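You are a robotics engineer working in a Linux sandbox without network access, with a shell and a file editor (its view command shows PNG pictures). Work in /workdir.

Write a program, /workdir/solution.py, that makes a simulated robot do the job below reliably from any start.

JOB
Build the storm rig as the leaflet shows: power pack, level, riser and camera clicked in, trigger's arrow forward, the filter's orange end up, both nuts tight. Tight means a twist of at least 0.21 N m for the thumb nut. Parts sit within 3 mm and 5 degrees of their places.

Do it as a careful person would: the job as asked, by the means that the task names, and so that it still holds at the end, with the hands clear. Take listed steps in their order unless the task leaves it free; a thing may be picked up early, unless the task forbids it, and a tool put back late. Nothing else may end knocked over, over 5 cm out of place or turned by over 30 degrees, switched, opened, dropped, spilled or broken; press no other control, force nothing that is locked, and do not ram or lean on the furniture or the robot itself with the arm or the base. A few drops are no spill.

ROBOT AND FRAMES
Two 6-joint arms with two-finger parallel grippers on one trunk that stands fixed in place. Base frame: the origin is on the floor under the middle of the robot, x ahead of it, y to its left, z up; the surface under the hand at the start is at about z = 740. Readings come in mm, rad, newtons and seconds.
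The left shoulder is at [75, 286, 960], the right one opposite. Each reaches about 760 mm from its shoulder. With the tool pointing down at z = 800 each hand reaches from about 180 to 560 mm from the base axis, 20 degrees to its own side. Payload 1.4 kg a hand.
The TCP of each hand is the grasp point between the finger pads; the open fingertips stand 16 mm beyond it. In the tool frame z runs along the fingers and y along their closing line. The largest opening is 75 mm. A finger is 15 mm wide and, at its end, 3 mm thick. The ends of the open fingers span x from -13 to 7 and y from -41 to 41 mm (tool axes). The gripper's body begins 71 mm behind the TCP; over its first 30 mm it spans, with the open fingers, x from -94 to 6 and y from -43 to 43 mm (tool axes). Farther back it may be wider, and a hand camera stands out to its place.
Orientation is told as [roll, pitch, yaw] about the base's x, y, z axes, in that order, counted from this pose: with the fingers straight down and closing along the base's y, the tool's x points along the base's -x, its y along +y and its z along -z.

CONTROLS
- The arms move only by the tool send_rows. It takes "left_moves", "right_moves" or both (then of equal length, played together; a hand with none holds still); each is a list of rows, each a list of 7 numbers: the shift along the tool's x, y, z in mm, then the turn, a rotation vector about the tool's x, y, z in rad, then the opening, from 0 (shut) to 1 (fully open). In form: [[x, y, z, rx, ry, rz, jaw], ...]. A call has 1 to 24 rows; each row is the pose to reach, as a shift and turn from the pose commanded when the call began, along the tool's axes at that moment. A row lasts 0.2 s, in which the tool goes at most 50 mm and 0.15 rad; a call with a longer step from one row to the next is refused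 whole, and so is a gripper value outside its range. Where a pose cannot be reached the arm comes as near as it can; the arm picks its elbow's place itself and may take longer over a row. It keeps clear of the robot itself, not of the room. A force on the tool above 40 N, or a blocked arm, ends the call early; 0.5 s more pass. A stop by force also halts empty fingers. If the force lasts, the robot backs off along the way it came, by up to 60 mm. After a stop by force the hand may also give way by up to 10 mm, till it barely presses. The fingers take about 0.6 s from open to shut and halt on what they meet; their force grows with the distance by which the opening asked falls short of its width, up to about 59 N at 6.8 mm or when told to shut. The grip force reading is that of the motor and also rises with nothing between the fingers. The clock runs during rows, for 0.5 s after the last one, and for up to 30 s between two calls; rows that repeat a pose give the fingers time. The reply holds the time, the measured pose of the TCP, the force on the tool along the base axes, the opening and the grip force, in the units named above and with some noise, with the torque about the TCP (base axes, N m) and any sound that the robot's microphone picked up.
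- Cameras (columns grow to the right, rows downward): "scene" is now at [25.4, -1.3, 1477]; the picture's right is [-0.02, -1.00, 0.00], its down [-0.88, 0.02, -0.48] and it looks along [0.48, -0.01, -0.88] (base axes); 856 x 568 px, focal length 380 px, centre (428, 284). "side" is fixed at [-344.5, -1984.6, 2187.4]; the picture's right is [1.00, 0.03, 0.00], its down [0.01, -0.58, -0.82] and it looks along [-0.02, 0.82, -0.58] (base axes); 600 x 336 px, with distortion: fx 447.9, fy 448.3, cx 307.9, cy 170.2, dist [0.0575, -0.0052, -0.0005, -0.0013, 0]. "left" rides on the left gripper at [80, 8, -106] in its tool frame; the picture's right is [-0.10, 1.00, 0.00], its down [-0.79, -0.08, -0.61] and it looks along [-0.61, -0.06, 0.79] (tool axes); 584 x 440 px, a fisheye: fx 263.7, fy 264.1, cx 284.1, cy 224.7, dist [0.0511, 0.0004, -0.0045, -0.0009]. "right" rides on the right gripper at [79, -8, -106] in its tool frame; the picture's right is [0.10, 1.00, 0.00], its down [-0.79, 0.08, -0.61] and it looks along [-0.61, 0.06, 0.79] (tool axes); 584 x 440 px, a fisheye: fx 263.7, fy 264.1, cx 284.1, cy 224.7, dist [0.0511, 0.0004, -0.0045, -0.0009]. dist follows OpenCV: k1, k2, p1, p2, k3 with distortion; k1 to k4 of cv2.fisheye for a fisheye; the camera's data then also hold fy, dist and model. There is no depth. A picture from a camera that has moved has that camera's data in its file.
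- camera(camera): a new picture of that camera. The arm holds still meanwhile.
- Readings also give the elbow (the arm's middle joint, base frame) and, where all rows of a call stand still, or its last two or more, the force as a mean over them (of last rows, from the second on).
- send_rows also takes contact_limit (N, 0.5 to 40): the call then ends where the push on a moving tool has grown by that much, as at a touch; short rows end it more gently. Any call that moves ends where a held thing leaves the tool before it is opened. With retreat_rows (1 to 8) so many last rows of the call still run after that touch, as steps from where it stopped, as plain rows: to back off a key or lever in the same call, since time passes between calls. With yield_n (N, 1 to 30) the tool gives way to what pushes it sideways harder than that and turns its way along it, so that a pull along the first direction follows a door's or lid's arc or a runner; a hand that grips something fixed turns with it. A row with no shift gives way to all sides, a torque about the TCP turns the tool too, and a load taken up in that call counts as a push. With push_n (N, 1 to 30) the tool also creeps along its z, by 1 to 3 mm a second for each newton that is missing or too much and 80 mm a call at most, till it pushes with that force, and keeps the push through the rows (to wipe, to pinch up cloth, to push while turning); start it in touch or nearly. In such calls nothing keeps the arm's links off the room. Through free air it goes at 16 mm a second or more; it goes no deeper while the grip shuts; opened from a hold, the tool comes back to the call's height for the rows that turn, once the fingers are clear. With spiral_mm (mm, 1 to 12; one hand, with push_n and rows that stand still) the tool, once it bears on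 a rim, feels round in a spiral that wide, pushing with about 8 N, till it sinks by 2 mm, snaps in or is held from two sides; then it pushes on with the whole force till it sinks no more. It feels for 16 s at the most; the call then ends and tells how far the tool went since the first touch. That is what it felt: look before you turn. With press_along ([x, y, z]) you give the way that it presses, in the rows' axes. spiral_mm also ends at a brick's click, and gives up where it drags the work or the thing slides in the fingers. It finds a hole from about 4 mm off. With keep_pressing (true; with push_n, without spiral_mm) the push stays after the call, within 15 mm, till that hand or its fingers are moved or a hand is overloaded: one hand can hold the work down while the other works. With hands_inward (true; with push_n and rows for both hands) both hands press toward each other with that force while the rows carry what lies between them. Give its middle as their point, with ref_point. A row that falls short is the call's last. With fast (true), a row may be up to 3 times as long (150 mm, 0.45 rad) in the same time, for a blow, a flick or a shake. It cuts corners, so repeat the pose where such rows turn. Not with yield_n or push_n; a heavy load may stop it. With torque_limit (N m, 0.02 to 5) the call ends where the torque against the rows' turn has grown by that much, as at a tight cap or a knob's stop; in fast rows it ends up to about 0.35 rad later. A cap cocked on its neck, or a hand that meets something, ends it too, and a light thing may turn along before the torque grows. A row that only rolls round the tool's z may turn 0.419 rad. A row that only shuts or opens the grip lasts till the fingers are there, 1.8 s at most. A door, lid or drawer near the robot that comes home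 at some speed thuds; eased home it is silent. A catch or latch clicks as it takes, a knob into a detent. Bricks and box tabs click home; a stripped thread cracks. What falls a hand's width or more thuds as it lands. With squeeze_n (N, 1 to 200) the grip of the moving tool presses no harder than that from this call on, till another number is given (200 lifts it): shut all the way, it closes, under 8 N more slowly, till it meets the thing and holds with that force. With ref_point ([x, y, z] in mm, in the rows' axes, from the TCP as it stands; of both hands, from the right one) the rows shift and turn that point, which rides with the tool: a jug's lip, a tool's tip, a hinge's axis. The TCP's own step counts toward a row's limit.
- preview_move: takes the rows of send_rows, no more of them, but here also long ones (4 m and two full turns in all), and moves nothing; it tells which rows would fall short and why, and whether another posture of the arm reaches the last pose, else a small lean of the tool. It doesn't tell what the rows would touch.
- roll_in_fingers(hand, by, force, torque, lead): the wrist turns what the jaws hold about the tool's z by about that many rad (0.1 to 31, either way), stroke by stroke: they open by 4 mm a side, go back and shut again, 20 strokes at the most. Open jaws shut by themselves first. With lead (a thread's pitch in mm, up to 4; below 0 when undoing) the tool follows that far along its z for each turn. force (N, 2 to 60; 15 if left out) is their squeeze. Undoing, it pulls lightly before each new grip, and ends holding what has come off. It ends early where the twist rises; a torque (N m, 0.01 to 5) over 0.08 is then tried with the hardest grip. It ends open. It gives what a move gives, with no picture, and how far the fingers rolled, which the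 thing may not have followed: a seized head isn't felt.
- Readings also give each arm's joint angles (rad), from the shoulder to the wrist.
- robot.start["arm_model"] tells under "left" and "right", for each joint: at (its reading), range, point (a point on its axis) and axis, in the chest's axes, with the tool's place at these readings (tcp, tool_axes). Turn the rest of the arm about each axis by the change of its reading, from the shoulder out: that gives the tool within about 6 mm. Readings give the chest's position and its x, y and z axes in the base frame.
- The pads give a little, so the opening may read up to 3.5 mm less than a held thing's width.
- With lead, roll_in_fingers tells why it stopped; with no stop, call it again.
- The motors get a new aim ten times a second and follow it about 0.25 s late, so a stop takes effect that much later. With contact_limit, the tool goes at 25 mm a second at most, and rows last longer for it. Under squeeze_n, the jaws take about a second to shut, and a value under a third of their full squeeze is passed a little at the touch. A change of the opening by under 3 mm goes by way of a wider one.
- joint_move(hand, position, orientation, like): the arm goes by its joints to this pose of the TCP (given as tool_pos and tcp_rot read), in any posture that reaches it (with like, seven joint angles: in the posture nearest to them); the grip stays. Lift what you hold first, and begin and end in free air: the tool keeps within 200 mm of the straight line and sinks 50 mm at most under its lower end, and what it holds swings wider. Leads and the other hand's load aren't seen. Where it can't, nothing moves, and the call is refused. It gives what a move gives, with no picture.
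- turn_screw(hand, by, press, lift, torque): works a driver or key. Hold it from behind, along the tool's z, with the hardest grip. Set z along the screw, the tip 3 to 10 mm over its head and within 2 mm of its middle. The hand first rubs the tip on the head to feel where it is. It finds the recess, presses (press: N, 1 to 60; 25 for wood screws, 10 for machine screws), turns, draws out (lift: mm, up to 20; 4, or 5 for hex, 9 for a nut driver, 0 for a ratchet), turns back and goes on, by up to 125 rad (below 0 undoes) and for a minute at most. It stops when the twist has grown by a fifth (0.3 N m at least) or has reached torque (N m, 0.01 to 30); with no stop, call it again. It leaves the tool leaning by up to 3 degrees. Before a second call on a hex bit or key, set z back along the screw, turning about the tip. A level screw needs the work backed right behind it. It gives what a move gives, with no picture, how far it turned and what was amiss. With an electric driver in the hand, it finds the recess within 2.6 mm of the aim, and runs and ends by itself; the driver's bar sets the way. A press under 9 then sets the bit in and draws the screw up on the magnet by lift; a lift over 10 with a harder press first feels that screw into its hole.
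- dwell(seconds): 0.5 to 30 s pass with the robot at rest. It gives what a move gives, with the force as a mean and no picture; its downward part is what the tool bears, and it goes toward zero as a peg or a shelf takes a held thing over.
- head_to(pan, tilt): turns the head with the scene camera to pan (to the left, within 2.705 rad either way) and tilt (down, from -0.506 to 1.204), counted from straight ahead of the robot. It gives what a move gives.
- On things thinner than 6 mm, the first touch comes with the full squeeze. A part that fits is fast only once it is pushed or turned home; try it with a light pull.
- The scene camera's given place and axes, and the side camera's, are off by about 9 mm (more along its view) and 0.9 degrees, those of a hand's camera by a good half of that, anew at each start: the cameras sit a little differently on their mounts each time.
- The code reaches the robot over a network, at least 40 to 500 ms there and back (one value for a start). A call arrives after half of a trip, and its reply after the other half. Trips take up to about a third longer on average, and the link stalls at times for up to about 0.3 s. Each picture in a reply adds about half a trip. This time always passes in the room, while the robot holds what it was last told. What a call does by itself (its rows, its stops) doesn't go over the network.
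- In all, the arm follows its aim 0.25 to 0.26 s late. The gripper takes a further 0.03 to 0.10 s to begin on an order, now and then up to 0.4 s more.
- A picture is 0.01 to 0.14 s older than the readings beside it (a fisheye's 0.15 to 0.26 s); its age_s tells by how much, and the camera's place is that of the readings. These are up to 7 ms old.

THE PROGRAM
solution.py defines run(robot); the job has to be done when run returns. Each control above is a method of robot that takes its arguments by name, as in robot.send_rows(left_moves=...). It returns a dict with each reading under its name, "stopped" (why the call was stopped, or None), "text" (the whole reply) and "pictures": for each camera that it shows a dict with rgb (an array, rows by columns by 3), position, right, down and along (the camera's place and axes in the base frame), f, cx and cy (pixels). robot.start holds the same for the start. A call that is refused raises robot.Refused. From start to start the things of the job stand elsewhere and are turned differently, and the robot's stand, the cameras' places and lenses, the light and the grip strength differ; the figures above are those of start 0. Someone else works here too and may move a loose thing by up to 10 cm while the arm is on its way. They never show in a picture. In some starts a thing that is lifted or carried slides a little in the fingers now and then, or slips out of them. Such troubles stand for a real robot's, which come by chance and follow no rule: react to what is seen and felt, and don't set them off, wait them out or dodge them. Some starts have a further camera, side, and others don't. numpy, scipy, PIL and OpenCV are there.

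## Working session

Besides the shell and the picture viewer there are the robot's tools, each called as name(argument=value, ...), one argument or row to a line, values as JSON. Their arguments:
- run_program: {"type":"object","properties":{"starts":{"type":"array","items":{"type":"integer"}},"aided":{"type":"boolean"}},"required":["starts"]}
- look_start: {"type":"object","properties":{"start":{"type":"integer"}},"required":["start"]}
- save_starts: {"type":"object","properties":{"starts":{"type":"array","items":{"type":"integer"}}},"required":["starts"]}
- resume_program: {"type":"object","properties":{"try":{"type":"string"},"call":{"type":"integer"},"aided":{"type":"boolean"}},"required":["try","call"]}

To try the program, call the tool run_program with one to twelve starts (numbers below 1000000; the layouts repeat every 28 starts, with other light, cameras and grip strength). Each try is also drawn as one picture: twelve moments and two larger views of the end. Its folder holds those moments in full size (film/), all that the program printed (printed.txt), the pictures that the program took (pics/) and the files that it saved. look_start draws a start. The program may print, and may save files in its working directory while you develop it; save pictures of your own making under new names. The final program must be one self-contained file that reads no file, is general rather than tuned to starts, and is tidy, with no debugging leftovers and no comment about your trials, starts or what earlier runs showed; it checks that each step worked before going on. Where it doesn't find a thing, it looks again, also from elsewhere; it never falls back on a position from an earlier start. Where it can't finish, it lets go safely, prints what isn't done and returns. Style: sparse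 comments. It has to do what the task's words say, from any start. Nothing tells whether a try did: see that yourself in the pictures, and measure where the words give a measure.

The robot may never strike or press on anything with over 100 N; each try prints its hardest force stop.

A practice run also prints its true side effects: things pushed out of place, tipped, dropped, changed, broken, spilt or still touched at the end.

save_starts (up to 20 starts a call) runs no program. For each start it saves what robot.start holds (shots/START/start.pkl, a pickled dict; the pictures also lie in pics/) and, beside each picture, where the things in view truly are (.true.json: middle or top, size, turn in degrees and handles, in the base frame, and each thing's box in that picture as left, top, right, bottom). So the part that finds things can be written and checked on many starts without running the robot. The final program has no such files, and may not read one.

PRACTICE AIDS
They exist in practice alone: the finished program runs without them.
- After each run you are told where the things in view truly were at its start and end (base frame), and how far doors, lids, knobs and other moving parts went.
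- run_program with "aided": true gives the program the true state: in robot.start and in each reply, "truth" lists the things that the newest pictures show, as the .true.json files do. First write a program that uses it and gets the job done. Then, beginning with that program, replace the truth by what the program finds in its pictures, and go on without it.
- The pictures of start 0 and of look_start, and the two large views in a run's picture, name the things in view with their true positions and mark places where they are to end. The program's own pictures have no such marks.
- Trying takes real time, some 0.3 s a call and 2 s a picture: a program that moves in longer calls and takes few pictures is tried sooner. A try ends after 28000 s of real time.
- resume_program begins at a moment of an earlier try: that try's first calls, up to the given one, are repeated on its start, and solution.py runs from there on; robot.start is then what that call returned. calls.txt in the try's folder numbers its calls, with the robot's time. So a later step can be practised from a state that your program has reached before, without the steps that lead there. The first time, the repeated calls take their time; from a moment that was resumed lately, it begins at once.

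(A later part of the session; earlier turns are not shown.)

```bash
cd /workdir && cat src/j_skills.py
```

```text
# ---------------------------------------------------------------- handling parts

Seat = namedtuple('Seat', 'base at entry drop')
GRIP_SPREAD = np.array([1.0, 0.3, 1.0, 0.01, 0.015, 0.01])
CREEP_SPREAD = np.array([0.3, 0.05, 0.3, 0.002, 0.005, 0.002])
SLIDE_SPREAD = np.array([3, 0.3, 3, 0.01, 0.08, 0.02])
SEAT_SPREAD = np.array([0.4, 0.4, 0.4, 0.006, 0.006, 0.012])
PITCH, THREAD, TIGHT = 1.25, 7.0, 0.29


def short_of(seat, part):
    return (inv(seat.base.T @ seat.at) @ part.T)[:3, 3] @ unit(seat.entry)


def mouth_of(seat):
    """How far short of its seat a part has surely entered."""
    return 0.9 * norm(seat.entry) - 3


def lies_in(seat, part):
    T = inv(seat.base.T @ seat.at) @ part.T
    return (short_of(seat, part) < mouth_of(seat) and norm(np.cross(T[:3, 3], unit(seat.entry))) < 4
            and gap(part.kind.twins, T)[1].min() < 0.2)


class Skills(Hands):
    def see_held(self, view, arm, slid):
        """Follows the part in the hand; with `slid` it is also looked for farther down in the fingers."""
        part = arm.held
        self.belief.loosen(arm.grasp.slot, CREEP_SPREAD)
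        if slid:
            match, (M, spread) = self.match(view, part), self.expected(view, part)
            downs = unit(np.array([EZ, -EZ @ arm.T[:3, :3] * (1, 0, 1)]))
            shifts = np.vstack([np.zeros(3), *(length * downs for length in (4, 8, 12, 16))])
            merits = [self.fit(match, inv(view.camera.T) @ arm.T @ pose(shift) @ inv(arm.T) @ part.T,
                               BETWEEN_VIEWS / 2).merit for shift in shifts]
            if max(merits) > max(merits[0], self.fit(match, M, spread).merit - 0.1) + 0.18:
                arm.grasp.local = pose(shifts[np.argmax(merits)]) @ arm.grasp.local
                self.belief.loosen(arm.grasp.slot, SLIDE_SPREAD)
                self.note('slid', shifts[np.argmax(merits)], np.round(merits, 2).tolist())
        if self.track(view, part, least=0.3) is False and slid:
            self.belief.loosen(arm.grasp.slot, SLIDE_SPREAD)
            self.track(view, part)

    def watch(self, arm, base=None, held=True, slid=False):
        """Looks at the part in the hand and at what it is to meet."""
        before = base and base.T
        view, _ = self.look(arm, *filter(None, [base]))
        if held:
            self.see_held(view, arm, slid)
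        if base and (base not in self.present() or norm(base.T[:3, 3] - before[:3, 3]) > 15):
            raise Setback(f'the {base.kind.name} does not stand as expected')

    def tool_for(self, arm, T):
        """The tool's pose that brings the held part to T."""
        return T @ inv(arm.held.T) @ arm.T

    def best_twin(self, costs, arm, grip, kind, T, layout):
        for margin in (1, 0):
            found = costs(arm, grip, kind, T, layout, margin)
            if np.isfinite(found.min()):
                return kind.twins[found.argmin()]
        raise Setback(f'there is no room for the hand at the {kind.name}')

    def actual_grip(self, arm):
        return replace(arm.grip, T=inv(arm.held.T) @ arm.T)

    def held_twin(self, costs, arm, T, base=None):
        return self.best_twin(costs, arm, self.actual_grip(arm), arm.held.kind, T, self.layout(base))

    def close_in(self, arm, thing, hold):
        """Brings the open fingers round a thing. `hold` is the tool's pose in the thing's frame."""
        def check():
            seen = self.look(arm, thing)[1][thing]
            if thing.kind.round:
                thing.local = thing.local @ spin(2, yaw_of(inv(thing.T) @ before))
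            if seen is False and not self.other(arm).held or max(gap(before, thing.T) / np.array([18, 0.25])) > 1:
                raise Setback(f'the {thing.kind.name} does not stand as expected')
            q = arm.kin.joints(backed(thing.T @ hold, np.array([0, 15, 30])))
            if clearance(arm, q, arm.jaw, without(self.obstacles(arm, thing), thing))[0].min() < -5:
                raise Setback(f'something stands in the way to the {thing.kind.name}')
        before = thing.T
        self.go(arm, backed(thing.T @ hold, BACK_OFF))
        check()
        self.reach(arm, backed(thing.T @ hold, BACK_OFF - 5), 8)
        self.reach(arm, backed(thing.T @ hold, 26), 3, 10)
        check()
        if gap(arm.T, backed(thing.T @ hold, 26))[0] > 4:
            self.reach(arm, backed(thing.T @ hold, 26), 3, 10)
        if self.straight(arm, thing.T @ hold, 6, contact_limit=14):
            self.straight(arm, backed(arm.T, 5), 6)
        self.reach(arm, thing.T @ hold, 1.3, 6, contact_limit=14)

    def back_off(self, arm, distance=BACK_OFF):
        path = line(arm.T, backed(arm.T, distance), int(distance))
        path = path[np.cumprod(joint_room(arm.kin.joints(path)) > 0) > 0]
        if len(path):
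            self.straight(arm, path[-1], 14)

    def let_go(self, arm, play=4.0, distance=BACK_OFF):
        arm.held = None
        self.set_jaw(arm, open_for(arm.grip, play))
        arm.bear(0)
        self.back_off(arm, distance)

    def take_hold(self, part, way, hold=None):
        arm, grip, kind = way.arm, way.grip, part.kind
        if hold is None:
            hold = self.best_twin(pick_costs, arm, grip, kind, part.T, without(self.layout(part), part)) @ grip.T
        arm.jaw, arm.grip = open_for(grip), grip
        self.close_in(arm, part, hold)
        offset = untwist(inv(arm.T) @ part.T @ hold) * (1, 0, 1, 0, 1, 0)
        self.set_jaw(arm, 0)
        if not arm.holds():
            self.let_go(arm, 9)
            raise Setback(f'the fingers did not get hold of the {kind.name}')
        arm.held, arm.aim, arm.failures = part, arm.told(arm.q), 0
        sure = grip.fine and isinstance(part.parent, (Thing, type(None))) and not part.fallen
        arm.grasp.reset(arm, twist(offset), GRIP_SPREAD * (1 if sure else (2, 2, 2, 5, 3, 5)))
        part.reset(arm.grasp, inv(hold), np.zeros(6))
        arm.bear(kind.mass)

    def pick(self, part, way):
        kind, seated = part.kind, part.rides_on(self.plate)
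        self.take_hold(part, way)
        part.haunts = [part.T]
        lift = part.T[:3, :3] @ seat_offsets(kind)[2] if seated else lift_offsets(kind)[-1]
        self.reach(way.arm, pose(lift) @ way.arm.T, 4, 8)

    def put_down(self, arm, spot):
        part = arm.held
        spot = spot @ self.held_twin(pick_costs, arm, spot)
        self.go(arm, self.tool_for(arm, raised(spot, 22)))
        self.watch(arm, slid=True)
        if flat_distances(self.layout(part), apply(spot, part.shape.skin)).min() < -2:
            raise Setback(f'the spot for the {part.kind.name} is not free')
        self.reach(arm, self.tool_for(arm, raised(spot, 5)), 2, 8)
        if self.straight(arm, self.tool_for(arm, raised(spot, -5)), 3, contact_limit=5) and (part.T - spot)[2, 3] > 3:
            self.press(arm, -EZ, 4)
        part.fallen = lean_of(spot) > 0.05
        if part.fallen:
            part.reset(None, spot, ADRIFT)
        else:
            part.reset(None, levelled(part.T), on_table(3, 0.04))
        part.setbacks.clear()
        self.let_go(arm, 8)
        if self.look(arm, part)[1][part] is False:
            part.lose(fallen=True)
            raise Setback(f'the {part.kind.name} did not stay as it was set down')

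    def pass_on(self, plan):
        """One hand takes a part over from the other."""
        giver = plan.give.arm
        self.go(giver, self.tool_for(giver, plan.T))
        self.watch(giver, slid=True)
        self.take_hold(giver.held, plan.take, plan.hold)
        self.let_go(giver, 9)

    def slide_plate(self, way, goal):
        """The plate is too heavy to carry: the hand takes half of its weight and slides it."""
        arm, plate = way.arm, self.plate
        self.take_hold(plate, way)
        path = slide(plate.T, goal, int(max(gap(plate.T, goal) / np.array([40, 0.3]))) + 2)
        try:
            self.straight(arm, raised(arm.T, 8), 6)
            for T in path[1:]:
                self.straight(arm, self.tool_for(arm, levelled(T, plate.T[2, 3])), 10)
            self.reach(arm, self.tool_for(arm, levelled(goal, plate.T[2, 3])), 4, 8)
            strain = inv(arm.aim) @ arm.told(arm.q)
            self.note('strain', untwist(strain) * np.r_[1, 1, 1, 57, 57, 57])
            self.play(arm, line(np.eye(4), strain, 12))
        finally:
            plate.reset(None, levelled(plate.T), on_table(5, 0.05))
            plate.known, plate.fallen = True, False
            self.let_go(arm, 8)
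        self.look(arm, plate)

    def drag(self, part, way, shift):
        """Draws a flat part over the table with shut fingertips."""
        arm, before = way.arm, part.T
        arm.jaw = 0
        self.go(arm, raised(part.T @ way.grip.T, 25))
        for height in (12, 5):
            if not self.look(arm, part)[1][part] or norm(part.T[:3, 3] - before[:3, 3]) > 18:
                raise Setback(f'the {part.kind.name} does not stand as expected')
            self.reach(arm, pose(part.T[:3, 3] + height * EZ, before[:3, :3]) @ way.grip.T, 1.0, 6)
        self.straight(arm, raised(arm.T, -12), 3, contact_limit=4)
        self.press(arm, -EZ, 8)
        start = arm.T
        for share in np.linspace(0, 1, int(norm(shift) / 25) + 2)[1:]:
            self.straight(arm, pose(share * shift + (arm.T - start)[2, 3] * EZ) @ start, 6, push_n=8,
                          press_along=(-EZ @ arm.T[:3, :3]).tolist())
        part.reset(None, pose((arm.T - start)[:3, 3] * (1, 1, 0)) @ part.T, on_table(10, 0.1))
        self.reach(arm, raised(arm.T, 25), 5, 10)
        self.look(arm, part)

    # -- fitting

    def press(self, arm, direction, force, rows=6, **options):
        along = direction @ arm.T[:3, :3]
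        return self.play(arm, [np.eye(4)] * rows, push_n=force, press_along=along.tolist(), **options)

    def press_home(self, arm, part):
        """Presses on a part's top with shut fingertips; it then lies flat in its seat."""
        def over(height):
            return backed(pose(apply(part.T, part.kind.top) + height * EZ, turn), FINGER[0, 0])
        turn = arm.T[:3, :3]
        self.set_jaw(arm, 0)
        self.reach(arm, over(20), 3, 12)
        self.look(arm, part)
        self.reach(arm, over(8), 1.5, 8)
        self.straight(arm, over(-4), 3, contact_limit=5)
        for force in (12, 18, 24) if part.kind.clicks else (8,):
            if not self.clicked():
                self.press(arm, -EZ, force, 8)
        self.reach(arm, over(30), 6, 10)

    def engage(self, arm, seat, twin, aside):
        """One try at working the held part into its seat, aimed `aside` of the middle."""
        kind, (base, at, entry, drop) = arm.held.kind, seat
        depth, out, plain = norm(entry), unit(entry), kind not in FILTERS

        def tool(distance, up=0.0):
            return self.tool_for(arm, base.T @ at @ pose(distance * out + up * EZ + aside) @ twin)
        # A filter is seen edge-on, and only against a bright ground. That a long part has slid hardly shows.
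        self.go(arm, pose((0 if plain else -30) * base.T[:3, 1]) @ tool(depth + HOVER, 10))
        self.sounds.clear()
        self.watch(arm, base, slid=True)
        if not plain:
            self.reach(arm, tool(depth + HOVER, 10), 3, 10)
        spare = 3.5 * (kind in RACKED)
        for height, within, speed in ((6, 1.5, 8), (3, 0.9, 4)):
            self.reach(arm, tool(depth + height + spare), within, speed)
            self.watch(arm, base, plain)
        self.note('aimed', (inv(base.T @ at) @ arm.held.T)[:3, 3])
        self.reach(arm, tool(depth + 2.5 + spare), 0.9, 4)
        self.straight(arm, tool(drop - 2), 3, contact_limit=6)
        touch = short_of(seat, arm.held)
        self.note('lowered', (inv(base.T @ at) @ arm.held.T)[:3, 3])
        if touch > max(mouth_of(seat), drop + 3):
            self.press(arm, -base.T[:3, :3] @ out, 10, spiral_mm=3)
            self.note('spiral', (inv(base.T @ at) @ arm.held.T)[:3, 3])
        if not (drop or self.clicked() or short_of(seat, arm.held) > mouth_of(seat)):
            self.press(arm, -base.T[:3, :3] @ out, 12, 8)
        self.watch(arm, base, plain)
        self.note('seen', (inv(base.T @ at) @ arm.held.T)[:3, 3])
        if short_of(seat, arm.held) > depth + 1 and out[2]:
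            arm.grasp.local = pose((touch - depth) * -EZ @ arm.T[:3, :3]) @ arm.grasp.local

    def insert(self, arm, seat):
        """Brings the held part into a seat, which lies at `at` in the frame of `base`, and leaves it there."""
        part, (base, at, entry, drop) = arm.held, seat
        twin, out = self.held_twin(seat_costs, arm, base.T @ at, base), unit(entry)
        part.haunts[1:] = [base.T @ at @ pose(share * entry) @ twin for share in (0, 0.5, 1)]
        for attempt in range(4):
            self.engage(arm, seat, twin, np.cross(out, self.rng.normal(size=3)) * 0.5 * (attempt > 1))
            short = short_of(seat, part)
            if self.clicked() or short < max(drop + 4, mouth_of(seat) * (attempt > 0)):
                self.set_seated(part, seat)
                self.let_go(arm, distance=NUT_BACK_OFF if part.kind is NUT else BACK_OFF)
                return self.finish(arm, part, seat, short > drop + 3)
            self.reach(arm, pose((norm(entry) + HOVER - short) * base.T[:3, :3] @ out) @ arm.T, 4, 8)
        raise Setback(f'the {part.kind.name} did not go home')

    def set_seated(self, part, seat):
        out, short = unit(seat.entry), short_of(seat, part) * (part.kind is NUT)
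        twin = min(part.kind.twins, key=lambda twin: gap(seat.base.T @ seat.at @ twin, part.T)[1])
        part.reset(seat.base, seat.at @ pose(short * out) @ twin, SEAT_SPREAD + 1.5 * np.r_[out, 0, 0, 0])
        part.fallen = False

    def finish(self, arm, part, seat, doubtful):
        """Checks a part that has been left in its seat, and presses it home if need be."""
        kind, seen = part.kind, self.look(arm, part)[1][part]
        self.note('left', (inv(seat.base.T @ seat.at) @ part.T)[:3, 3], self.sounds, seen)
        if kind.top and (not self.clicked() if kind.clicks else doubtful or seen is False or short_of(seat, part) > 2):
            self.press_home(arm, part)
            seen = self.look(arm, part)[1][part]
            self.note('pressed home', (inv(seat.base.T @ seat.at) @ part.T)[:3, 3], self.sounds, seen)
        if kind.clicks and self.clicked():
            return
        if seen is False:
            part.lose(fallen=True)
        if kind.clicks or seen is False or kind is not NUT and short_of(seat, part) > 3:
            raise Setback(f'the {kind.name} is not home')

    # -- screwing

    def twist_on(self, arm, rows):
        return float(np.dot(self.play(arm, rows)[arm.name + '_ft_torque'], -arm.T[:3, 2]))

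    def stroke_range(self, arm, nut, grip):
        """The longest run of turns about a nut, clockwise, that the hand has room for."""
        yaws = np.arange(0, -4 * PI, -0.035)
        tools = pose(nut.T[:3, 3]) @ spin(2, yaws) @ grip.T
        free = set(roomy(arm, tools, open_for(grip, 5), without(self.layout(nut), nut))[0])
        runs = [list(run) for fits, run in itertools.groupby(range(len(yaws)), free.__contains__) if fits]
        return yaws[max(runs, key=len, default=[])]

    def snug(self, arm, tools, friction):
        """Turns on in small steps while the twist grows. True once the nut is tight."""
        twists = []
        for before, T in itertools.pairwise(arm.told(arm.kin.joints(tools))):
            twists.append(self.twist_on(arm, [inv(before) @ T] * 2) - friction)
            if len(twists) > 2 and np.mean(twists[-3:]) > TIGHT:
                self.note('snug', np.round(twists, 2).tolist())
                return True
            if len(twists) > 11 and np.mean(twists[-3:]) < 0.06:
                break
        self.note('not snug', np.round(twists, 2).tolist())
        return False

    def screw(self, nut, seat):
        """Runs a nut down its stud stroke by stroke, and tightens it."""
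        def tools(turns):
            return pose(nut.T[:3, 3]) @ spin(2, turns) @ grip.T

        def place():
            return np.abs(wrap(yaws - yaw_of(arm.T @ inv(grip.T)))).argmin()
        grip, frictions = usable_grips(NUT)[0], []
        arm, yaws = max(((arm, self.stroke_range(arm, nut, grip)) for arm in self.arms), key=lambda way: len(way[1]))
        if len(yaws) < 25:
            raise Setback('there is no room to turn the nut')
        arm.grip, arm.jaw = grip, open_for(grip, 5)
        above = raised(tools(yaws), NUT_BACK_OFF - 8)
        self.go(arm, above[np.minimum(joint_room(arm.kin.joints(above)), 0.15).argmax()])
        self.look(arm, nut)
        self.reach(arm, tools(yaws[place()]), 2, 6, contact_limit=10)
        for _ in range(int(3 * THREAD / PITCH * 2 * PI / np.ptp(yaws))):
            self.follow(arm, arm.kin.joints(tools(yaws[place()::-1])))
            if self.look(arm, nut)[1][nut] is False:
                nut.lose()
                raise Setback('the nut is not on its stud')
            self.reach(arm, tools(yaws[0]), 1.2, 6)
            self.set_jaw(arm, 0)
            if not arm.holds():
                self.let_go(arm, 5, NUT_BACK_OFF)
                raise Setback('the fingers did not get hold of the nut')
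            helix = raised(tools(yaws), (yaws - yaws[0]) * PITCH / (2 * PI) - 0.5)
            tight = False
            if self.follow(arm, arm.kin.joints(helix), torque_limit=0.12):
                tight = self.snug(arm, helix[place():], np.median(frictions or 0.08))
            else:
                frictions.append(self.twist_on(arm, [np.eye(4)]))
            nut.local = raised(nut.local, (yaws[place()] - yaws[0]) * PITCH / (2 * PI))
            self.belief.loosen(nut.slot, [0.3, 0.3, 0.4, 0, 0, 0])
            self.note('stroke', np.ptp(yaws), (inv(seat.at) @ nut.local)[:3, 3], np.round(frictions[-1:], 2).tolist())
            self.set_jaw(arm, open_for(grip, 5))
            if tight:
                self.back_off(arm, NUT_BACK_OFF)
                self.look(arm, nut)
                if (inv(seat.at) @ nut.local)[2, 3] > 3:
                    raise Setback('the nut binds before it bears on the roof')
                return
        raise Setback('the nut does not get tight')
```

```bash
cd /workdir && cat src/k_job.py
```

```text
# ---------------------------------------------------------------- the job

class Builder(Skills):
    def __init__(self, robot):
        super().__init__(robot)
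        self.fitted, self.done, self.attempt, self.stuck = {}, 0, None, set()

    def busy(self):
        return next((arm for arm in self.arms if arm.held), None)

    # -- looking round

    def visit(self, arms, point, span=(200, 300), eyes=()):
        """Looks at a point with a hand's camera, from another side than `eyes`. Gives the view; None if no arm can."""
        def cost(option):
            arm, q = option
            side = unit(apply(arm.kin.frames(q)[3], arm.camera.local[:3, 3]) - point)
            return norm(q - arm.q) + 12 * max((side @ unit(eye - point) for eye in eyes), default=0)
        options = [(arm, q) for arm in arms for q in self.viewpoints(arm, point, *span)[:30 if eyes else 6]]
        for arm, q in sorted(options, key=cost)[:3]:
            try:
                self.park(self.other(arm))
                self.travel(arm, q)
            except NoWay:
                continue
            return self.look(arm)[0]
        return None

    def tour(self):
        """Gauges both arms against the plate and has a close look at every thing."""
        self.survey()
        if not self.plate.known:
            raise Setback('the plate does not show')
        for arm in self.arms:
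            for jaw in (FULL_OPENING, 30):
                arm.jaw = jaw
                self.visit([arm], self.middle(self.plate), (260, 340))
            for thing in self.loose():
                if not thing.examined and thing.kind is not LEAFLET and (thing.T[1, 3] < -40) == (arm.side > 0):
                    arm.jaw = self.rng.uniform(15, FULL_OPENING)
                    self.visit([arm], self.middle(thing))
        self.search()

    def search(self):
        """Looks with the head, and with the hands for what that does not show: first where it cannot see."""
        view = self.survey()
        points = grid(np.arange(max(self.table[0, 0], 170) + 20, 720, 40), np.arange(*self.table[:, 1], 40), [TABLE + 10])
        need = 1 + sum(8.0 * (norm(points - t.T[:3, 3]) < 90) for t in self.things if not t.known) + np.zeros(len(points))
        for _ in range(14):
            if view:
                uv, free = view.pixel(points), np.float32(self.unexplained(view))
                need *= np.where(view.shows(uv) & (view.sample(uv, free) > 0.5), 0.15, 1)
            need *= flat_distances(self.layout(), points) > 0
            if all(t.known or t.fallen for t in self.things):
                return
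            near = norm(points[:, None] - points) < 110
            best = (near @ need).argmax()
            need[near[best]] *= 0.5
            view = self.visit(self.arms, points[best], (240, 380))
            if view:
                self.find_missing(view, [0.6])

    def retrieve(self, part):
        """Looks for a part that has fallen: where the head's picture hints at it, under the hand, then all over."""
        head, fall = self.picture(), np.r_[self.middle(part)[:2], TABLE + 10]
        spots = self.odd_spots(head, part, 5)
        hints = [apply(T, part.shape.middle) for merit, T, _ in self.lying_poses(head, part, spots)[:1] if merit > 0.45]
        rest = grid(np.arange(self.table[0, 0] + 40, 680, 150), np.arange(*self.table[:, 1], 150), [TABLE + 10])
        rest = rest[np.argsort(norm(rest - fall))[:12]]
        visited = []
        for point in [*hints, fall, fall, *spots, *rest]:
            if sum(norm(point - earlier) < 70 for earlier, _ in visited) > (point is fall):
                continue
            view = self.visit(self.arms, point, (190, 300), [eye for earlier, eye in visited if norm(point - earlier) < 70])
            if view:
                visited.append((point, view.camera.T[:3, 3]))
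                guesses = self.lying_poses(view, part, self.odd_spots(view, part, 4))
                self.note('guesses', point, [(round(m, 2), apply(T, part.shape.middle).round().tolist(), round(np.degrees(lean_of(T)))) for m, T, _ in guesses[:3]])
                if guesses and guesses[0][0] > 0.33 and self.inspect(part, view, guesses):
                    return

    def inspect(self, part, view, guesses):
        """Makes out from several sides how a fallen part lies."""
        part.reset(None, guesses[0][1], 3 * ADRIFT)
        point, near = self.middle(part), 110 + 1.3 * part.shape.reach
        sights, eyes, guesses = [], [], guesses[:3]
        try:
            for again in (False, True, True):
                if again:
                    part.known = True
                    view = self.visit(self.arms, point, (near, near + 70), eyes)
                    guesses += self.lying_poses(view, part, [point - part.shape.reach / 3 * EZ * (part.kind is not POST)])[:3] if view else []
                if view:
                    sights.append((self.match(view, part), inv(view.camera.T)))
                    eyes.append(view.camera.T[:3, 3])
        finally:
            part.known = False
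        if self.decide(part, sights, guesses):
            return True
        part.not_at.append(point[:2])
        return False

    # -- making room

    def pick_ways(self, part, layout):
        def chastened(found):
            return {key: cost + 1.5 * sum(part.setbacks[k] for k in key) for key, cost in found.items()}
        found = chastened(ways(pick_costs, self.arms, part.kind, part.T, layout))
        if min(found.values(), default=np.inf) > 5 and part.parent is None:
            found |= chastened(odd_ways(self.arms, part.kind, part.T, layout, self.rng))
        return found

    def easy_ways(self, kind):
        return {(arm, grip): 0 for arm in self.arms for grip in usable_grips(kind) if grip.cost < 0.2}

    def take_up(self, part, way):
        self.attempt = part, way
        self.pick(part, way)

    def shift_aside(self, part, later):
        """Sets a part where it stands clear of a later layout. False if there is no way to."""
        layout = without(self.layout(part), part)
        way, spot = stopover(part.kind, self.pick_ways(part, layout), self.easy_ways(part.kind), layout, later,
                             self.table, self.rng)
        self.note('aside', part.kind.name, way and way.cost)
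        if way:
            self.take_up(part, way)
            self.put_down(way.arm, spot)
        return way is not None

    def movable(self):
        return [t for t in self.loose() if t.kind.grips and t is not self.plate and not t.fallen]

    def rig_for(self, part, plate=None):
        return rig_before(steps_of(part.kind)[-1], self.plate.T if plate is None else plate)

    def clear_the_rig(self):
        """Shifts the parts that could not be taken any more once the rig has grown beside them."""
        for part in self.movable():
            rig = self.rig_for(part)
            if can_pick(self.arms, part.kind, part.T, {}) and not can_pick(self.arms, part.kind, part.T, rig):
                self.shift_aside(part, rig)

    def get_at(self, part):
        """Draws a part nearer, or shifts a neighbour that bars the way to it. False if neither helps."""
        kind, layout = part.kind, without(self.layout(part), part)
        if part.parent is None and not part.fallen and kind.top and kind.top[2] < 20:
            way, shift = drag_plan(self.arms, kind, part.T, layout, self.rng)
            if way:
                self.note('drag', kind.name, shift, way.cost)
                self.drag(part, way, shift)
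                return True
        now = len(self.pick_ways(part, layout))
        for other in sorted(self.movable(), key=lambda t: -t.shape.reach):
            if other is not part and norm(other.T[:3, 3] - part.T[:3, 3]) < 350:
                found = self.pick_ways(part, without(layout, other))
                if len(found) > now and self.shift_aside(other, {**self.rig_for(other),
                                                                 **lane(min(found, key=found.get)[0], part.T)}):
                    return True
        return False

    def place_plate(self):
        plate = self.plate
        if self.busy():
            self.put_back(self.busy())
        goal, blockers = plate_plan(self.arms, plate, self.layout(), self.table, set(self.movable()) - self.stuck)
        self.note('plate', plate.T[:2, 3], np.degrees(yaw_of(plate.T)), goal[:2, 3], np.degrees(yaw_of(goal)), [t.kind.name for t in blockers])
        swept = {Ghost(PLATE.shape, i): (T, 10) for i, T in enumerate(slide(plate.T, goal, 6))}
        for part in blockers:
            if not (part.known and self.shift_aside(part, {**swept, **self.rig_for(part, goal)})):
                self.stuck |= {part} if part.known else set()
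                raise Setback(f'the {part.kind.name} cannot be shifted')
        if max(gap(plate.T, goal) * np.array([1, 100])) > 5:
            way = plate_way(self.arms, slide(plate.T, goal, 9), without(self.layout(), plate))
            if way is None:
                raise Setback('the plate cannot be slid into reach')
            self.slide_plate(way, goal)
            if max(gap(plate.T, goal) * np.array([1, 200])) > 20:
                raise Setback('the plate did not follow the hand')

    # -- the steps

    def seat_of(self, step):
        kind, under, at = STEPS[step]
        return Seat(self.plate if under is None else self.fitted[under], pose(at), kind.entry, kind.drop)

    def candidates(self, step):
        """The parts that may serve for a step; one that sits badly on the rig comes first."""
        parts = [t for t in self.present() if t.kind is STEPS[step][0] and t not in self.fitted.values()]
        return [t for t in parts if t.rides_on(self.plate)] or parts

    def seat_ways(self, step, part):
        base, at, _, _ = self.seat_of(step)
        return ways(seat_costs, self.arms, part.kind, base.T @ at, without(self.layout(base), part), True)

    def passing(self, part, first, second):
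        """A meeting of the hands that leads on: to a `second` way, to one that can set the part upright, or to any."""
        kind, layout = part.kind, without(self.layout(), part)
        grips = usable_grips(kind) + any_grips(kind)[:300]
        upright = {(arm, grip): 3 + grip.cost for arm in self.arms for grip in grips if sets_upright(kind, grip)}
        plan = meeting(kind, first, {**upright, **second}, layout, self.table, self.rng)
        if plan is None:
            goals = sorted(second, key=second.get)[:8]
            helpers = {(self.other(arm), grip): 8 + grip.cost for grip in grips[-150:] for arm, goal in goals
                       if hand_gap(grip, goal) > HANDS_APART + 3}
            plan = meeting(kind, first, helpers, layout, self.table, self.rng)
        return plan

    def choose(self, step):
        """The part to take for a step, how, and where to set it down if it has to be gripped anew."""
        kind, options = STEPS[step][0], []
        for part in self.candidates(step):
            layout = without(self.layout(part), part)
            first, second = self.pick_ways(part, layout), self.seat_ways(step, part)
            way = best_way(first, second)
            if way:
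                options.append((way.cost, part, way, None))
            if kind not in RACKED and (way is None or way.cost > 4):
                other, spot = stopover(kind, first, second, layout, {}, self.table, self.rng)
                if other:
                    options.append((other.cost + 2, part, other, spot))
                way = way or other
            if way is None and first and second:
                plan = self.passing(part, first, second)
                if plan:
                    options.append((plan.cost + 6, part, plan.give, None))
        return min(options, key=lambda option: option[0], default=[None] * 4)[1:]

    def take_for(self, step):
        name = STEPS[step][0].name
        if not self.candidates(step):
            raise Setback(f'no {name} is in sight')
        part, way, spot = self.choose(step)
        if way:
            self.note('step', step, name, way.arm.name, np.degrees(lean_of(way.grip.T @ TOOL_DOWN)).round(), round(way.cost, 1), spot is not None)
            self.take_up(part, way)
            if spot is not None:
                self.put_down(way.arm, spot)
        elif not any(self.get_at(part) for part in self.candidates(step)):
            raise Setback(f'there is no way to bring a {name} to its place')

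    def regrip(self, arm, step):
        """Sets the held part down to take it anew, or passes it to the other hand."""
        part = arm.held
        first, second = {(arm, self.actual_grip(arm)): 0}, self.seat_ways(step, part)
        if part.kind not in RACKED:
            spot = stopover(part.kind, first, second, self.layout(part), {}, self.table, self.rng)[1]
            if spot is not None:
                return self.put_down(arm, spot)
        plan = self.passing(part, first, second)
        if plan is None:
            raise Setback(f'the {part.kind.name} cannot be gripped anew')
        self.note('pass', part.kind.name, plan.take.arm.name, plan.T[:3, 3], round(plan.cost, 1), plan.take.grip.fine)
        self.pass_on(plan)

    def fetch(self, step):
        """Gets the step's part into a hand, with a grip that serves at its seat."""
        kind, (base, at, _, _) = STEPS[step][0], self.seat_of(step)
        if not self.busy():
            self.clear_the_rig()
        for _ in range(9):
            arm = self.busy()
            if arm is None:
                self.take_for(step)
            elif arm.held.kind is not kind or arm.failures > 1:
                self.put_back(arm)
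            elif arm.grip.fine and np.isfinite(seat_costs(arm, self.actual_grip(arm), kind, base.T @ at, self.layout(base), 0).min()):
                return arm
            else:
                self.regrip(arm, step)
        raise Setback(f'the {kind.name} cannot be gripped as its place asks')

    def put_back(self, arm):
        """Returns the held part to its stand, to a free spot on the table, or to where it lay."""
        part, kind, grip = arm.held, arm.held.kind, self.actual_grip(arm)
        if kind in RACKED:
            stand, local = part.rack
            if np.isfinite(pick_costs(arm, grip, kind, stand.T @ local, self.layout(stand), 0).min()):
                return self.insert(arm, Seat(stand, local, (kind.lift - 8) * EZ, 0.0))
            return self.put_down(arm, part.haunts[0])
        spot = stopover(kind, {(arm, grip): 0}, self.easy_ways(kind), self.layout(part), self.rig_for(part),
                        self.table, self.rng)[1]
        self.put_down(arm, part.haunts[0] if spot is None else spot)

    def adopt(self, part, step):
        """Takes a part that has fallen into its seat as put there."""
        seat, found = self.seat_of(step), self.seat_ways(step, part)
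        arm, grip = min(found, key=found.get)
        twin = self.best_twin(seat_costs, arm, grip, part.kind, seat.base.T @ seat.at, without(self.layout(seat.base), part))
        self.go(arm, backed(raised(seat.base.T @ seat.at, max(0, short_of(seat, part))) @ twin @ grip.T, NUT_BACK_OFF + 15))
        doubtful = short_of(seat, part) > 2
        self.set_seated(part, seat)
        self.finish(arm, part, seat, doubtful)

    def do_step(self, step):
        seat = self.seat_of(step)
        if not (step in self.fitted and self.fitted[step].known):
            self.fitted.pop(step, None)
            part = next((t for t in self.candidates(step) if t.fallen and t.parent is None and lies_in(seat, t)), None)
            if part and not self.busy() and self.seat_ways(step, part):
                self.adopt(part, step)
            else:
                arm = self.fetch(step)
                part = arm.held
                self.insert(arm, seat)
            self.fitted[step] = part
        if STEPS[step][0] is NUT:
            self.screw(self.fitted[step], seat)

    # -- setbacks

    def withdraw(self, arm):
        if clearance(arm, arm.q[None], arm.opening, self.obstacles(arm))[0][0] < 12:
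            self.back_off(arm, 30)
        self.park(arm)

    def recover(self, thorough):
        """Takes the hands away and looks at everything. `thorough`: what is missing may have been knocked over."""
        if self.busy():
            self.busy().failures += 1
            return
        if self.attempt:
            part, way = self.attempt
            part.setbacks.update([way.arm, way.grip])
            if part.known and part not in self.fitted.values() and (part.fallen or part.setbacks.total() == 6):
                part.haunts = [part.T]
                part.lose(fallen=True)
        self.attempt = None
        for arm in self.arms:
            self.withdraw(arm)
        self.search()
        for part in self.things:
            if not part.known and part.kind.rests and (part.fallen or thorough):
                self.retrieve(part)

    def persist(self, action, *arguments, tries=9):
        for attempt in range(tries):
            try:
                if attempt:
                    self.recover(attempt > 1)
                action(*arguments)
                self.attempt = None
                return
            except Setback as setback:
                print(f'Setback: {setback}.')
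        raise Setback('too many setbacks')

    def build(self):
        self.swing_clear()
        self.persist(self.tour)
        self.persist(self.place_plate)
        for step in range(len(STEPS)):
            self.persist(self.do_step, step)
            self.done += 1

    def leave(self):
        """Lets go of what a hand still holds and takes both hands clear."""
        for arm in self.arms:
            for action in (self.put_back, self.put_back, self.release, self.withdraw, self.withdraw):
                try:
                    if arm.held or action == self.withdraw:
                        action(arm)
                except Setback as setback:
                    print(f'Setback: {setback}.')

    def release(self, arm):
        lowest = apply(arm.held.T, arm.held.shape.skin)[:, 2].min()
        try:
            self.straight(arm, raised(arm.T, TABLE - lowest - 3), 5, contact_limit=5)
        finally:
            self.let_go(arm, 8)


def run(robot):
    builder = Builder(robot)
    try:
        builder.build()
    except Setback as setback:
        print(f'Stopped: {setback}.')
    builder.leave()
    left = [kind.name for kind, _, _ in STEPS[builder.done:]]
    print('Not done: ' + ', '.join(left) + '.' if left else 'The storm rig is built.')
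```

```bash
cd /workdir && cat show.py | head -60; python show.py 029_start0 1 | cut -c1-200 | head -90
```

```text
"""python show.py RUNGLOB [level] [from call] [to call]: 0 notes, 1 + looks, 2 + contact calls, 3 all"""
import sys,glob,pickle,numpy as np,re
np.set_printoptions(precision=1,suppress=True,linewidth=200)
lv=int(sys.argv[2]) if len(sys.argv)>2 else 0; a=int(sys.argv[3]) if len(sys.argv)>3 else 0; b=int(sys.argv[4]) if len(sys.argv)>4 else 1e9
def fm(x): return f'{x:.1f}' if isinstance(x,float) else re.sub(r'np.float64\(([^)]*)\)',r'\1',re.sub(r' +',' ',str(x)).replace('[ ','['))
for d in sorted(glob.glob('/workdir/runs/'+sys.argv[1])):
    print('==',d.split('/')[-1]); L=pickle.load(open(d+'/calls.pkl','rb')); n=L[0][2].get('offset',0)-1
    for name,kw,r,t in L:
        if name!='note' and 'refused' not in r: n+=1
        if not a<=n<=b: continue
        if name=='note':
            if r[0] in('state','mark') or r[0] in('look','survey','held') and lv<1: continue
            print(n,*map(fm,r))
        elif 'refused' in r: print(n,'REFUSED',r['refused'][:200])
        elif name not in('camera','start'):
            opt={k:v for k,v in kw.items() if not k.endswith('_moves') and k!='press_along'}; h='left' if 'left_moves' in kw or kw.get('hand')=='left' else 'right'
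            extra=[l.replace('the force on the tool changed by as much as was asked','touch').split('; the commanded')[0] for l in r['text'].split('\n') if not re.match(r'(left|right)[_ ]|clock|chest|head pan|stops so far',l)]
            if lv>=3 or lv>=2 and opt or r['stopped'] and lv>=1 or 'heard' in r:
                print(n,h[0],len(kw.get(h+'_moves',[])),opt or '',fm(np.array(r[h+'_tool_pos'])),'F',fm(np.array(r[h+'_wrist_force']).round()),'w',r[h+'_grip_width'],' '.join(extra)[:260])
== 029_start0
3 survey +plat +roof +leaf +rise +nut +nut +leve +trig +stan +came +stan +pack +weig +weig +hold
5 look roof0.99/5 plat0.88/2 came0.81/6 stan0.79/1 weig0.95/3 nut0.80/2 nut0.93/0 post0.96/0 post0.90/1
7 look plat0.90/0 came0.72/2 stan0.76/1 nut0.85/1 nut0.94/1 leve0.50/0 post0.98/0
9 look roof0.97/4 plat0.90/3 stan0.81/1 nut0.89/1 nut0.91/1 post0.96/0 post0.88/1
11 look roof0.92/5 stan0.72/2 nut0.93/1 post0.85/1 post0.92/2
13 look plat0.65/15 nut0.96/12 weig0.96/2 weig0.94/7
18 look plat0.89/10 roof0.85/6 pack0.88/3 weig0.96/2 nut0.91/3
20 look plat0.91/1 roof0.82/2 pack0.90/1 trig0.84/8 weig0.96/1 leve0.72/1 nut0.89/0
22 look came0.61/4 plat0.91/6 stan0.74/5 rise0.91/5 pack0.89/1 trig0.60/1 filt0.73/10 filt0.94/1
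24 look came0.76/12 plat0.85/5 hold0.82/2 stan0.77/4 rise0.87/1 pack0.89/2 filt0.59/2 filt0.85/1
25 survey plat0.93/0 roof0.98/1 leaf0.89/9 rise0.88/3 nut0.93/1 nut0.94/1 leve0.68/1 trig0.91/3 came0.81/0 pack0.87/1 weig0.97/2 weig0.97/1 hold0.85/0
25 plate [366.3 -40.1] -95.0 [340. -40.] -95.0 []
27 look plat0.88/4 roof0.97/4 came0.68/5 weig0.93/1 nut0.93/0
29 look plat0.86/3 roof0.96/2 came0.65/4 stan0.91/0 weig0.96/2 nut0.91/0 post0.97/0
35 strain [-44.4 4.4 5.7 0.2 -11.5 -0.8]
39 look plat0.88/1 roof0.97/4 came0.76/4 trig0.55/0 nut0.83/3 weig0.93/2
39 aside thumb nut 8.5
41 look ?plat0.02/1 roof0.90/2 came0.83/1 trig0.78/5 nut0.92/1 leve0.48/4
44 look ?plat0.01/0 roof0.83/2 came0.82/5 nut0.87/0 trig0.73/4 leve0.52/2
51 look hold0.80/4
51 held nut0.51/5
53 r 6 {'contact_limit': 5} [304. -554.3 758.5] F [-1. 1. 1.] w 28.1 stopped in row 4 (right hand): touch
56 look hold0.86/5 nut0.94/0
56 step 0 bubble level right 12.0 1.5 False
59 look ?plat0.02/1 roof0.93/2 came0.79/1 trig0.77/3 hold0.86/1 stan0.67/1 leve0.91/3 filt0.94/1 filt0.80/13
61 look ?plat0.00/2 roof0.87/2 came0.77/1 trig0.78/4 hold0.83/1 stan0.69/1 leve0.89/3 filt0.88/0 ?filt0.39/3
66 look ?plat0.04/5 came0.72/2 trig0.87/17 pack0.90/4 weig0.96/1
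66 held leve0.44/7
70 look ?plat0.01/1 came0.72/12 trig0.83/3 weig0.95/2
70 held leve0.44/1
74 look ?plat0.03/4 came0.74/4 trig0.83/4 weig0.97/0
74 held leve0.43/0
74 aimed [0.9 0.2 10.1]
76 lowered [-1. 0.3 -1.5]
78 look ?plat0.04/15 came0.75/3 trig0.81/5 weig0.86/1
78 held leve0.45/0
78 seen [0.3 0.6 -10.9]
81 look !plat0.06/3 came0.77/5 trig0.86/7 pack0.89/2 weig0.96/2 !leve0.19/1 FOUND plat 62mm 6deg
81 left [0. 0. 0.] [] False
85 look plat0.76/6 came0.67/1 pack0.86/6 trig0.69/4 !leve0.37/3
94 look plat0.77/2 came0.66/3 pack0.85/1 trig0.75/2 !leve0.22/3
94 pressed home [0. 0. 0.] [] False
94 PRINT Setback: the bubble level is not home.
97 survey plat0.93/2 roof0.98/4 leaf0.89/13 rise0.85/3 nut0.93/1 nut0.92/0 trig0.93/4 came0.83/1 pack0.86/3 weig0.97/3 weig0.98/2 hold0.85/1
100 look plat0.94/1 roof0.95/1 came0.83/0 hold0.84/1 trig0.78/4
100 guesses [278.1 -126.7 749.4] [(0.93, [278.0, -128.0, 748.0], 2), (0.93, [275.0, -127.0, 754.0], 6), (0.93, [274.0, -127.0, 757.0], 5)]
104 look plat0.83/7 came0.74/4 pack0.76/3 trig0.61/2 leve0.78/0
109 look came0.84/3 plat0.85/2 roof0.65/1 trig0.46/1 leve0.85/12 weig0.87/1
109 decide bubble level [(0.7, 2), (0.76, 0), (0.71, 0), (0.71, 0), (0.72, 0), (0.71, 0), (0.71, 0), (0.72, 0), (0.71, 0), (0.7, 1), (0.74, 0)]
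109 step 0 bubble level left 20.0 1.5 False
114 look plat0.87/6 came0.57/2 hold0.72/1 trig0.63/1 leve0.50/0
116 look plat0.86/4 came0.70/13 hold0.81/6 trig0.48/1 leve0.54/3
121 look plat0.83/5 came0.57/1 stan0.63/2 trig0.75/3 pack0.77/1 filt0.60/0
121 held leve0.50/9
125 look plat0.79/3 came0.62/16 trig0.70/3 stan0.66/4 pack0.73/4
125 held leve0.61/5
127 look plat0.78/3 came0.54/5 trig0.71/2 stan0.57/2 pack0.74/2
127 held leve0.56/1
127 aimed [-0.3 -0.9 9.2]
128 lowered [0.3 0.3 1.8]
130 look plat0.75/8 came0.70/19 trig0.79/1 stan0.67/4 pack0.76/2
130 held leve0.63/2
130 seen [1.5 0.3 -0.5]
133 look plat0.84/4 came0.57/1 stan0.73/1 trig0.70/1 pack0.80/0 filt0.52/0 leve0.73/3
133 left [0.3 0.1 -0. ] [] True
137 look plat0.79/6 came0.77/2 trig0.69/2 pack0.78/1 leve0.73/1
139 l 8 {'contact_limit': 5} [362. -146.9 789.6] F [-0. 1. 3.] w 0.0 heard: snap stopped in row 5 (left hand): touch
141 look plat0.81/4 came0.74/2 trig0.70/3 pack0.78/1 leve0.76/0
141 pressed home [0.6 0.1 -0.4] ['snap'] True
141 aside silver camera 0.4
146 look came0.71/1 plat0.86/1 pack0.84/2 trig0.60/1
148 look came0.69/0 plat0.86/2 pack0.84/3 trig0.53/1 weig0.91/1
155 look stan0.75/2 rise0.86/5 pack0.75/2 filt0.77/0 filt0.81/1
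155 held came0.53/1
157 r 6 {'contact_limit': 5} [506. -525.2 814.2] F [-0. 0. -1.] w 41.9 stopped in row 4 (right hand): touch
160 look came0.60/0 stan0.84/3 rise0.90/1 filt0.69/1 filt0.85/1
160 step 1 power pack right 30.0 9.1 True
162 look plat0.85/3 pack0.86/2 rise0.75/3 weig0.97/1
165 look plat0.83/3 pack0.81/4 rise0.77/4 weig0.96/1
172 look came0.64/3 stan0.72/3 hold0.76/1 rise0.82/2 filt0.71/3
172 held pack0.85/1
174 r 6 {'contact_limit': 5} [442.6 -274.5 777.5] F [-0. -0. 2.] w 70.6 stopped in row 5 (right hand): touch
177 look plat0.73/2 pack0.91/1 came0.59/3 stan0.58/1 hold0.82/1 rise0.83/2 filt0.56/9
177 step 1 power pack right 10.0 0.5 False
180 look plat0.85/2 stan0.63/2 pack0.84/5 rise0.81/1 filt0.94/0 filt0.95/1
182 look plat0.74/2 stan0.59/5 pack0.79/6 rise0.83/1 weig0.87/1 filt0.96/0 filt0.95/1
190 look plat0.79/6 roof0.91/2 weig0.97/2
190 held pack0.71/3
192 look plat0.81/5 weig0.97/1
```

```bash
cd /workdir && cat tmp/mock2.py; cat tmp/x_main.py; cat tmp/x_flat.py; cat mk.py; cat mkres.py
```

```text
"""fallen parts mock: python tmp/mock2.py KIND[:rest,rest] seed0 nseeds"""
src=open('tmp/mock.py').read(); exec(src[:src.index('for s in map(int')])
def ready(s):
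    f=f'tmp/ready{s}.pkl'; E,R=world(s)
    if not os.path.exists(f):
        E.attempt=None; E.swing_clear(); E.persist(E.place_plate); E.clear_the_rig(); [E.park(a) for a in E.arms]; open(f,'wb').write(pickle.dumps((freeze(E),R.r)))
    b,R.r=pickle.load(open(f,'rb')); E=R.E=thaw(b,R); R.log=[]; return E,R
def case(K,ri,seed):
    rng=np.random.default_rng(seed*100+ri); s=int(rng.integers(28)); E,R=ready(s); step=steps_of(K)[0]
    for k in range(step):
        p=E.candidates(k)[-1] if k!=3 and k!=11 else E.candidates(k)[0]; se=E.seat_of(k); p.reset(se.base,se.at,SEAT_SPREAD); E.fitted[k]=p
    part=E.candidates(step)[0]; rest=K.rests[ri]; lay=without(E.layout(),part)
    for o in E.candidates(step)[1:]: o.kind_=o.kind; E.fitted[100]=o
    for _ in range(3000):
        u=rng.uniform(); xy=part.T[:2,3]*u+(1-u)*E.plate.T[:2,3]+rng.normal(size=2)*(25+_/20); T=standing(*xy,rng.uniform(-PI,PI))@rest; X=apply(T,K.shape.skin)
        if flat_distances({t:(P,0) for t,(P,_) in lay.items()},X).min()>2 and (X[:,:2]>E.table[0]).all() and (X[:,:2]<E.table[1]).all() and X[:,0].min()>175: break
    part.reset(None,T,np.r_[1,1,.3,.01,.01,.02]); part.fallen=True
    return E,R,part,step,s
def report(R):
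    out=[]
    for l in R.log:
        if l[0]=='step': out.append(f'{l[3][0]}{l[4]:.0f}[{l[5]:.0f}]'+'>'*l[6])
        if l[0] in('aside','drag'): out.append({'aside':'~','drag':'DRAG'}[l[0]]+l[1].split()[-1][:4]+'X'*(l[2] is None))
        if l[0]=='pass': out.append(f'PASS{l[2][0]}{l[4]:.0f}')
        if l[0]=='PRINT': out.append('!'+l[1][9:42])
    return ' '.join(out)
if __name__=='__main__' and len(sys.argv)>3:
  Builder.retrieve=lambda s,p:(p.reset(None,p.haunts[0],np.r_[1,1,.3,.01,.01,.02]),setattr(p,'known',True))
  Builder.clear_the_rig0=Builder.clear_the_rig
  for a in sys.argv[3:]:
    K=globals()[a.split(':')[0]]
    for ri in map(int,a.split(':')[1].split(',')) if ':' in a else [i for i,r in enumerate(K.rests) if r[2,2]<.99]:
        for seed in range(int(sys.argv[1]),int(sys.argv[1])+int(sys.argv[2])):
            pr=print; print=lambda *a:None; E,R,part,step,s=case(K,ri,seed); t0=time.time(); print=lambda *a:R.note('PRINT',*a); ok='ok'; xy=E.middle(part)[:2].round()
            try: E.persist(E.do_step,step,tries=3)
            except Setback: ok='FAIL'
            print=pr; print(a.split(':')[0],ri,f'{np.degrees(lean_of(K.rests[ri])):.0f}',f's{seed} L{s}',xy,ok,report(R)[:150],f'{time.time()-t0:.0f}s',flush=True)
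def main(R): _run(R)
def tr(R,E,tag):
    r=R.camera(camera='right'); R.note(tag,[(t['centre'],t['yaw'],t['tilt'],t['foot_top_z']) for t in r['truth'] if 'dark' in t['name']],E.arms[1].T[:3,3],E.arms[1].opening)
def main(R):
    E=resumed(R); f=[t for t in E.things if t.kind is DARK_FILTER][0]; arm=E.arms[1]; f.lose(fallen=True); E.attempt=None
    E.recover(False); R.note('pose',f.known,E.middle(f),np.degrees(lean_of(f.T)))
    for force in (5,10,15):
        def tool():
            c=E.middle(f); return standing(c[0],c[1],np.arctan2(f.T[1,0],f.T[0,0])+k*PI/2,TABLE+16)@TOOL_DOWN
        best=[]
        for k in (1,3):
            i,c=roomy(arm,raised(tool(),np.array([6,50])),75,without(E.layout(),f)); best.append((c.sum()+100*(2-len(i)),k))
        k=min(best)[1]; arm.jaw=75; E.go(arm,raised(tool(),50)); E.look(arm,f); E.reach(arm,raised(tool(),14),1.5,8); E.look(arm,f)
        A=pose((0,37.5,16)); T=tool()@pose((0,3,0))@A@spin(0,0.07)@inv(A)
        R.note('tips',apply(T,[[0,37.5,16],[0,-37.5,16]]))
        E.reach(arm,raised(T,6),.9,4); E.straight(arm,raised(T,-4),2,contact_limit=3); tr(R,E,'down')
        E.play(arm,line(np.eye(4),pose((0,-8,0)),8),push_n=2); tr(R,E,'pushed')
        E.play(arm,A@spin(0,-np.linspace(0.01,0.09,9))@inv(A),push_n=force); tr(R,E,'rolled')
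        E.press(arm,-EZ,force); tr(R,E,'pressed')
        E.set_jaw(arm,0,squeeze_n=15); E.play(arm,[np.eye(4)]*4); tr(R,E,'shut')
        E.reach(arm,raised(arm.T,25),4,5); tr(R,E,'lifted')
        if arm.opening>60:
            E.reach(arm,raised(arm.T,-20)@pose((0,0,0)),3,5); E.reach(arm,pose((-40,30,0))@arm.T,3,5)
        E.set_jaw(arm,75); E.reach(arm,raised(arm.T,30),4,10); tr(R,E,'left')
        f.haunts=[f.T]; f.lose(fallen=True); E.recover(False); R.note('pose',f.known,E.middle(f),np.degrees(lean_of(f.T)))
"""python mk.py [devfile] -> solution.py = src + recorder + devfile"""
import sys,glob
s=''.join(open(f).read() for f in sorted(glob.glob('src/*.py'))).rstrip()+'\n'
if len(sys.argv)>1:
    s+=open('rec.py').read()+open(sys.argv[1]).read()
open('solution.py','w').write(s)
"""python mkres.py RUN CALL devfile : state saved right after CALL (a mark or a picture follows) is embedded as STATE"""
import sys,glob,pickle,base64
run,call=sys.argv[1],int(sys.argv[2]); n=-1; best=None
L=pickle.load(open(glob.glob(f'runs/{run}')[-1]+'/calls.pkl','rb'))
n=L[0][2].get('offset',0)-1
for name,kw,r,t in L:
    if name!='note' and 'refused' not in r: n+=1
    if name=='note' and r[0] in('state','mark') and n==call and best is None: best=r[-1]
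assert best
s=''.join(open(f).read() for f in sorted(glob.glob('src/*.py'))).rstrip()+'\n'+open('rec.py').read()
s+=f"STATE={base64.b64encode(best)!r}\ndef resumed(R):\n    R.n={call}; R.log[0][2]['offset']={call}; E=thaw(base64.b64decode(STATE),R); return E\n"
open('solution.py','w').write(s+open(sys.argv[3]).read())
```

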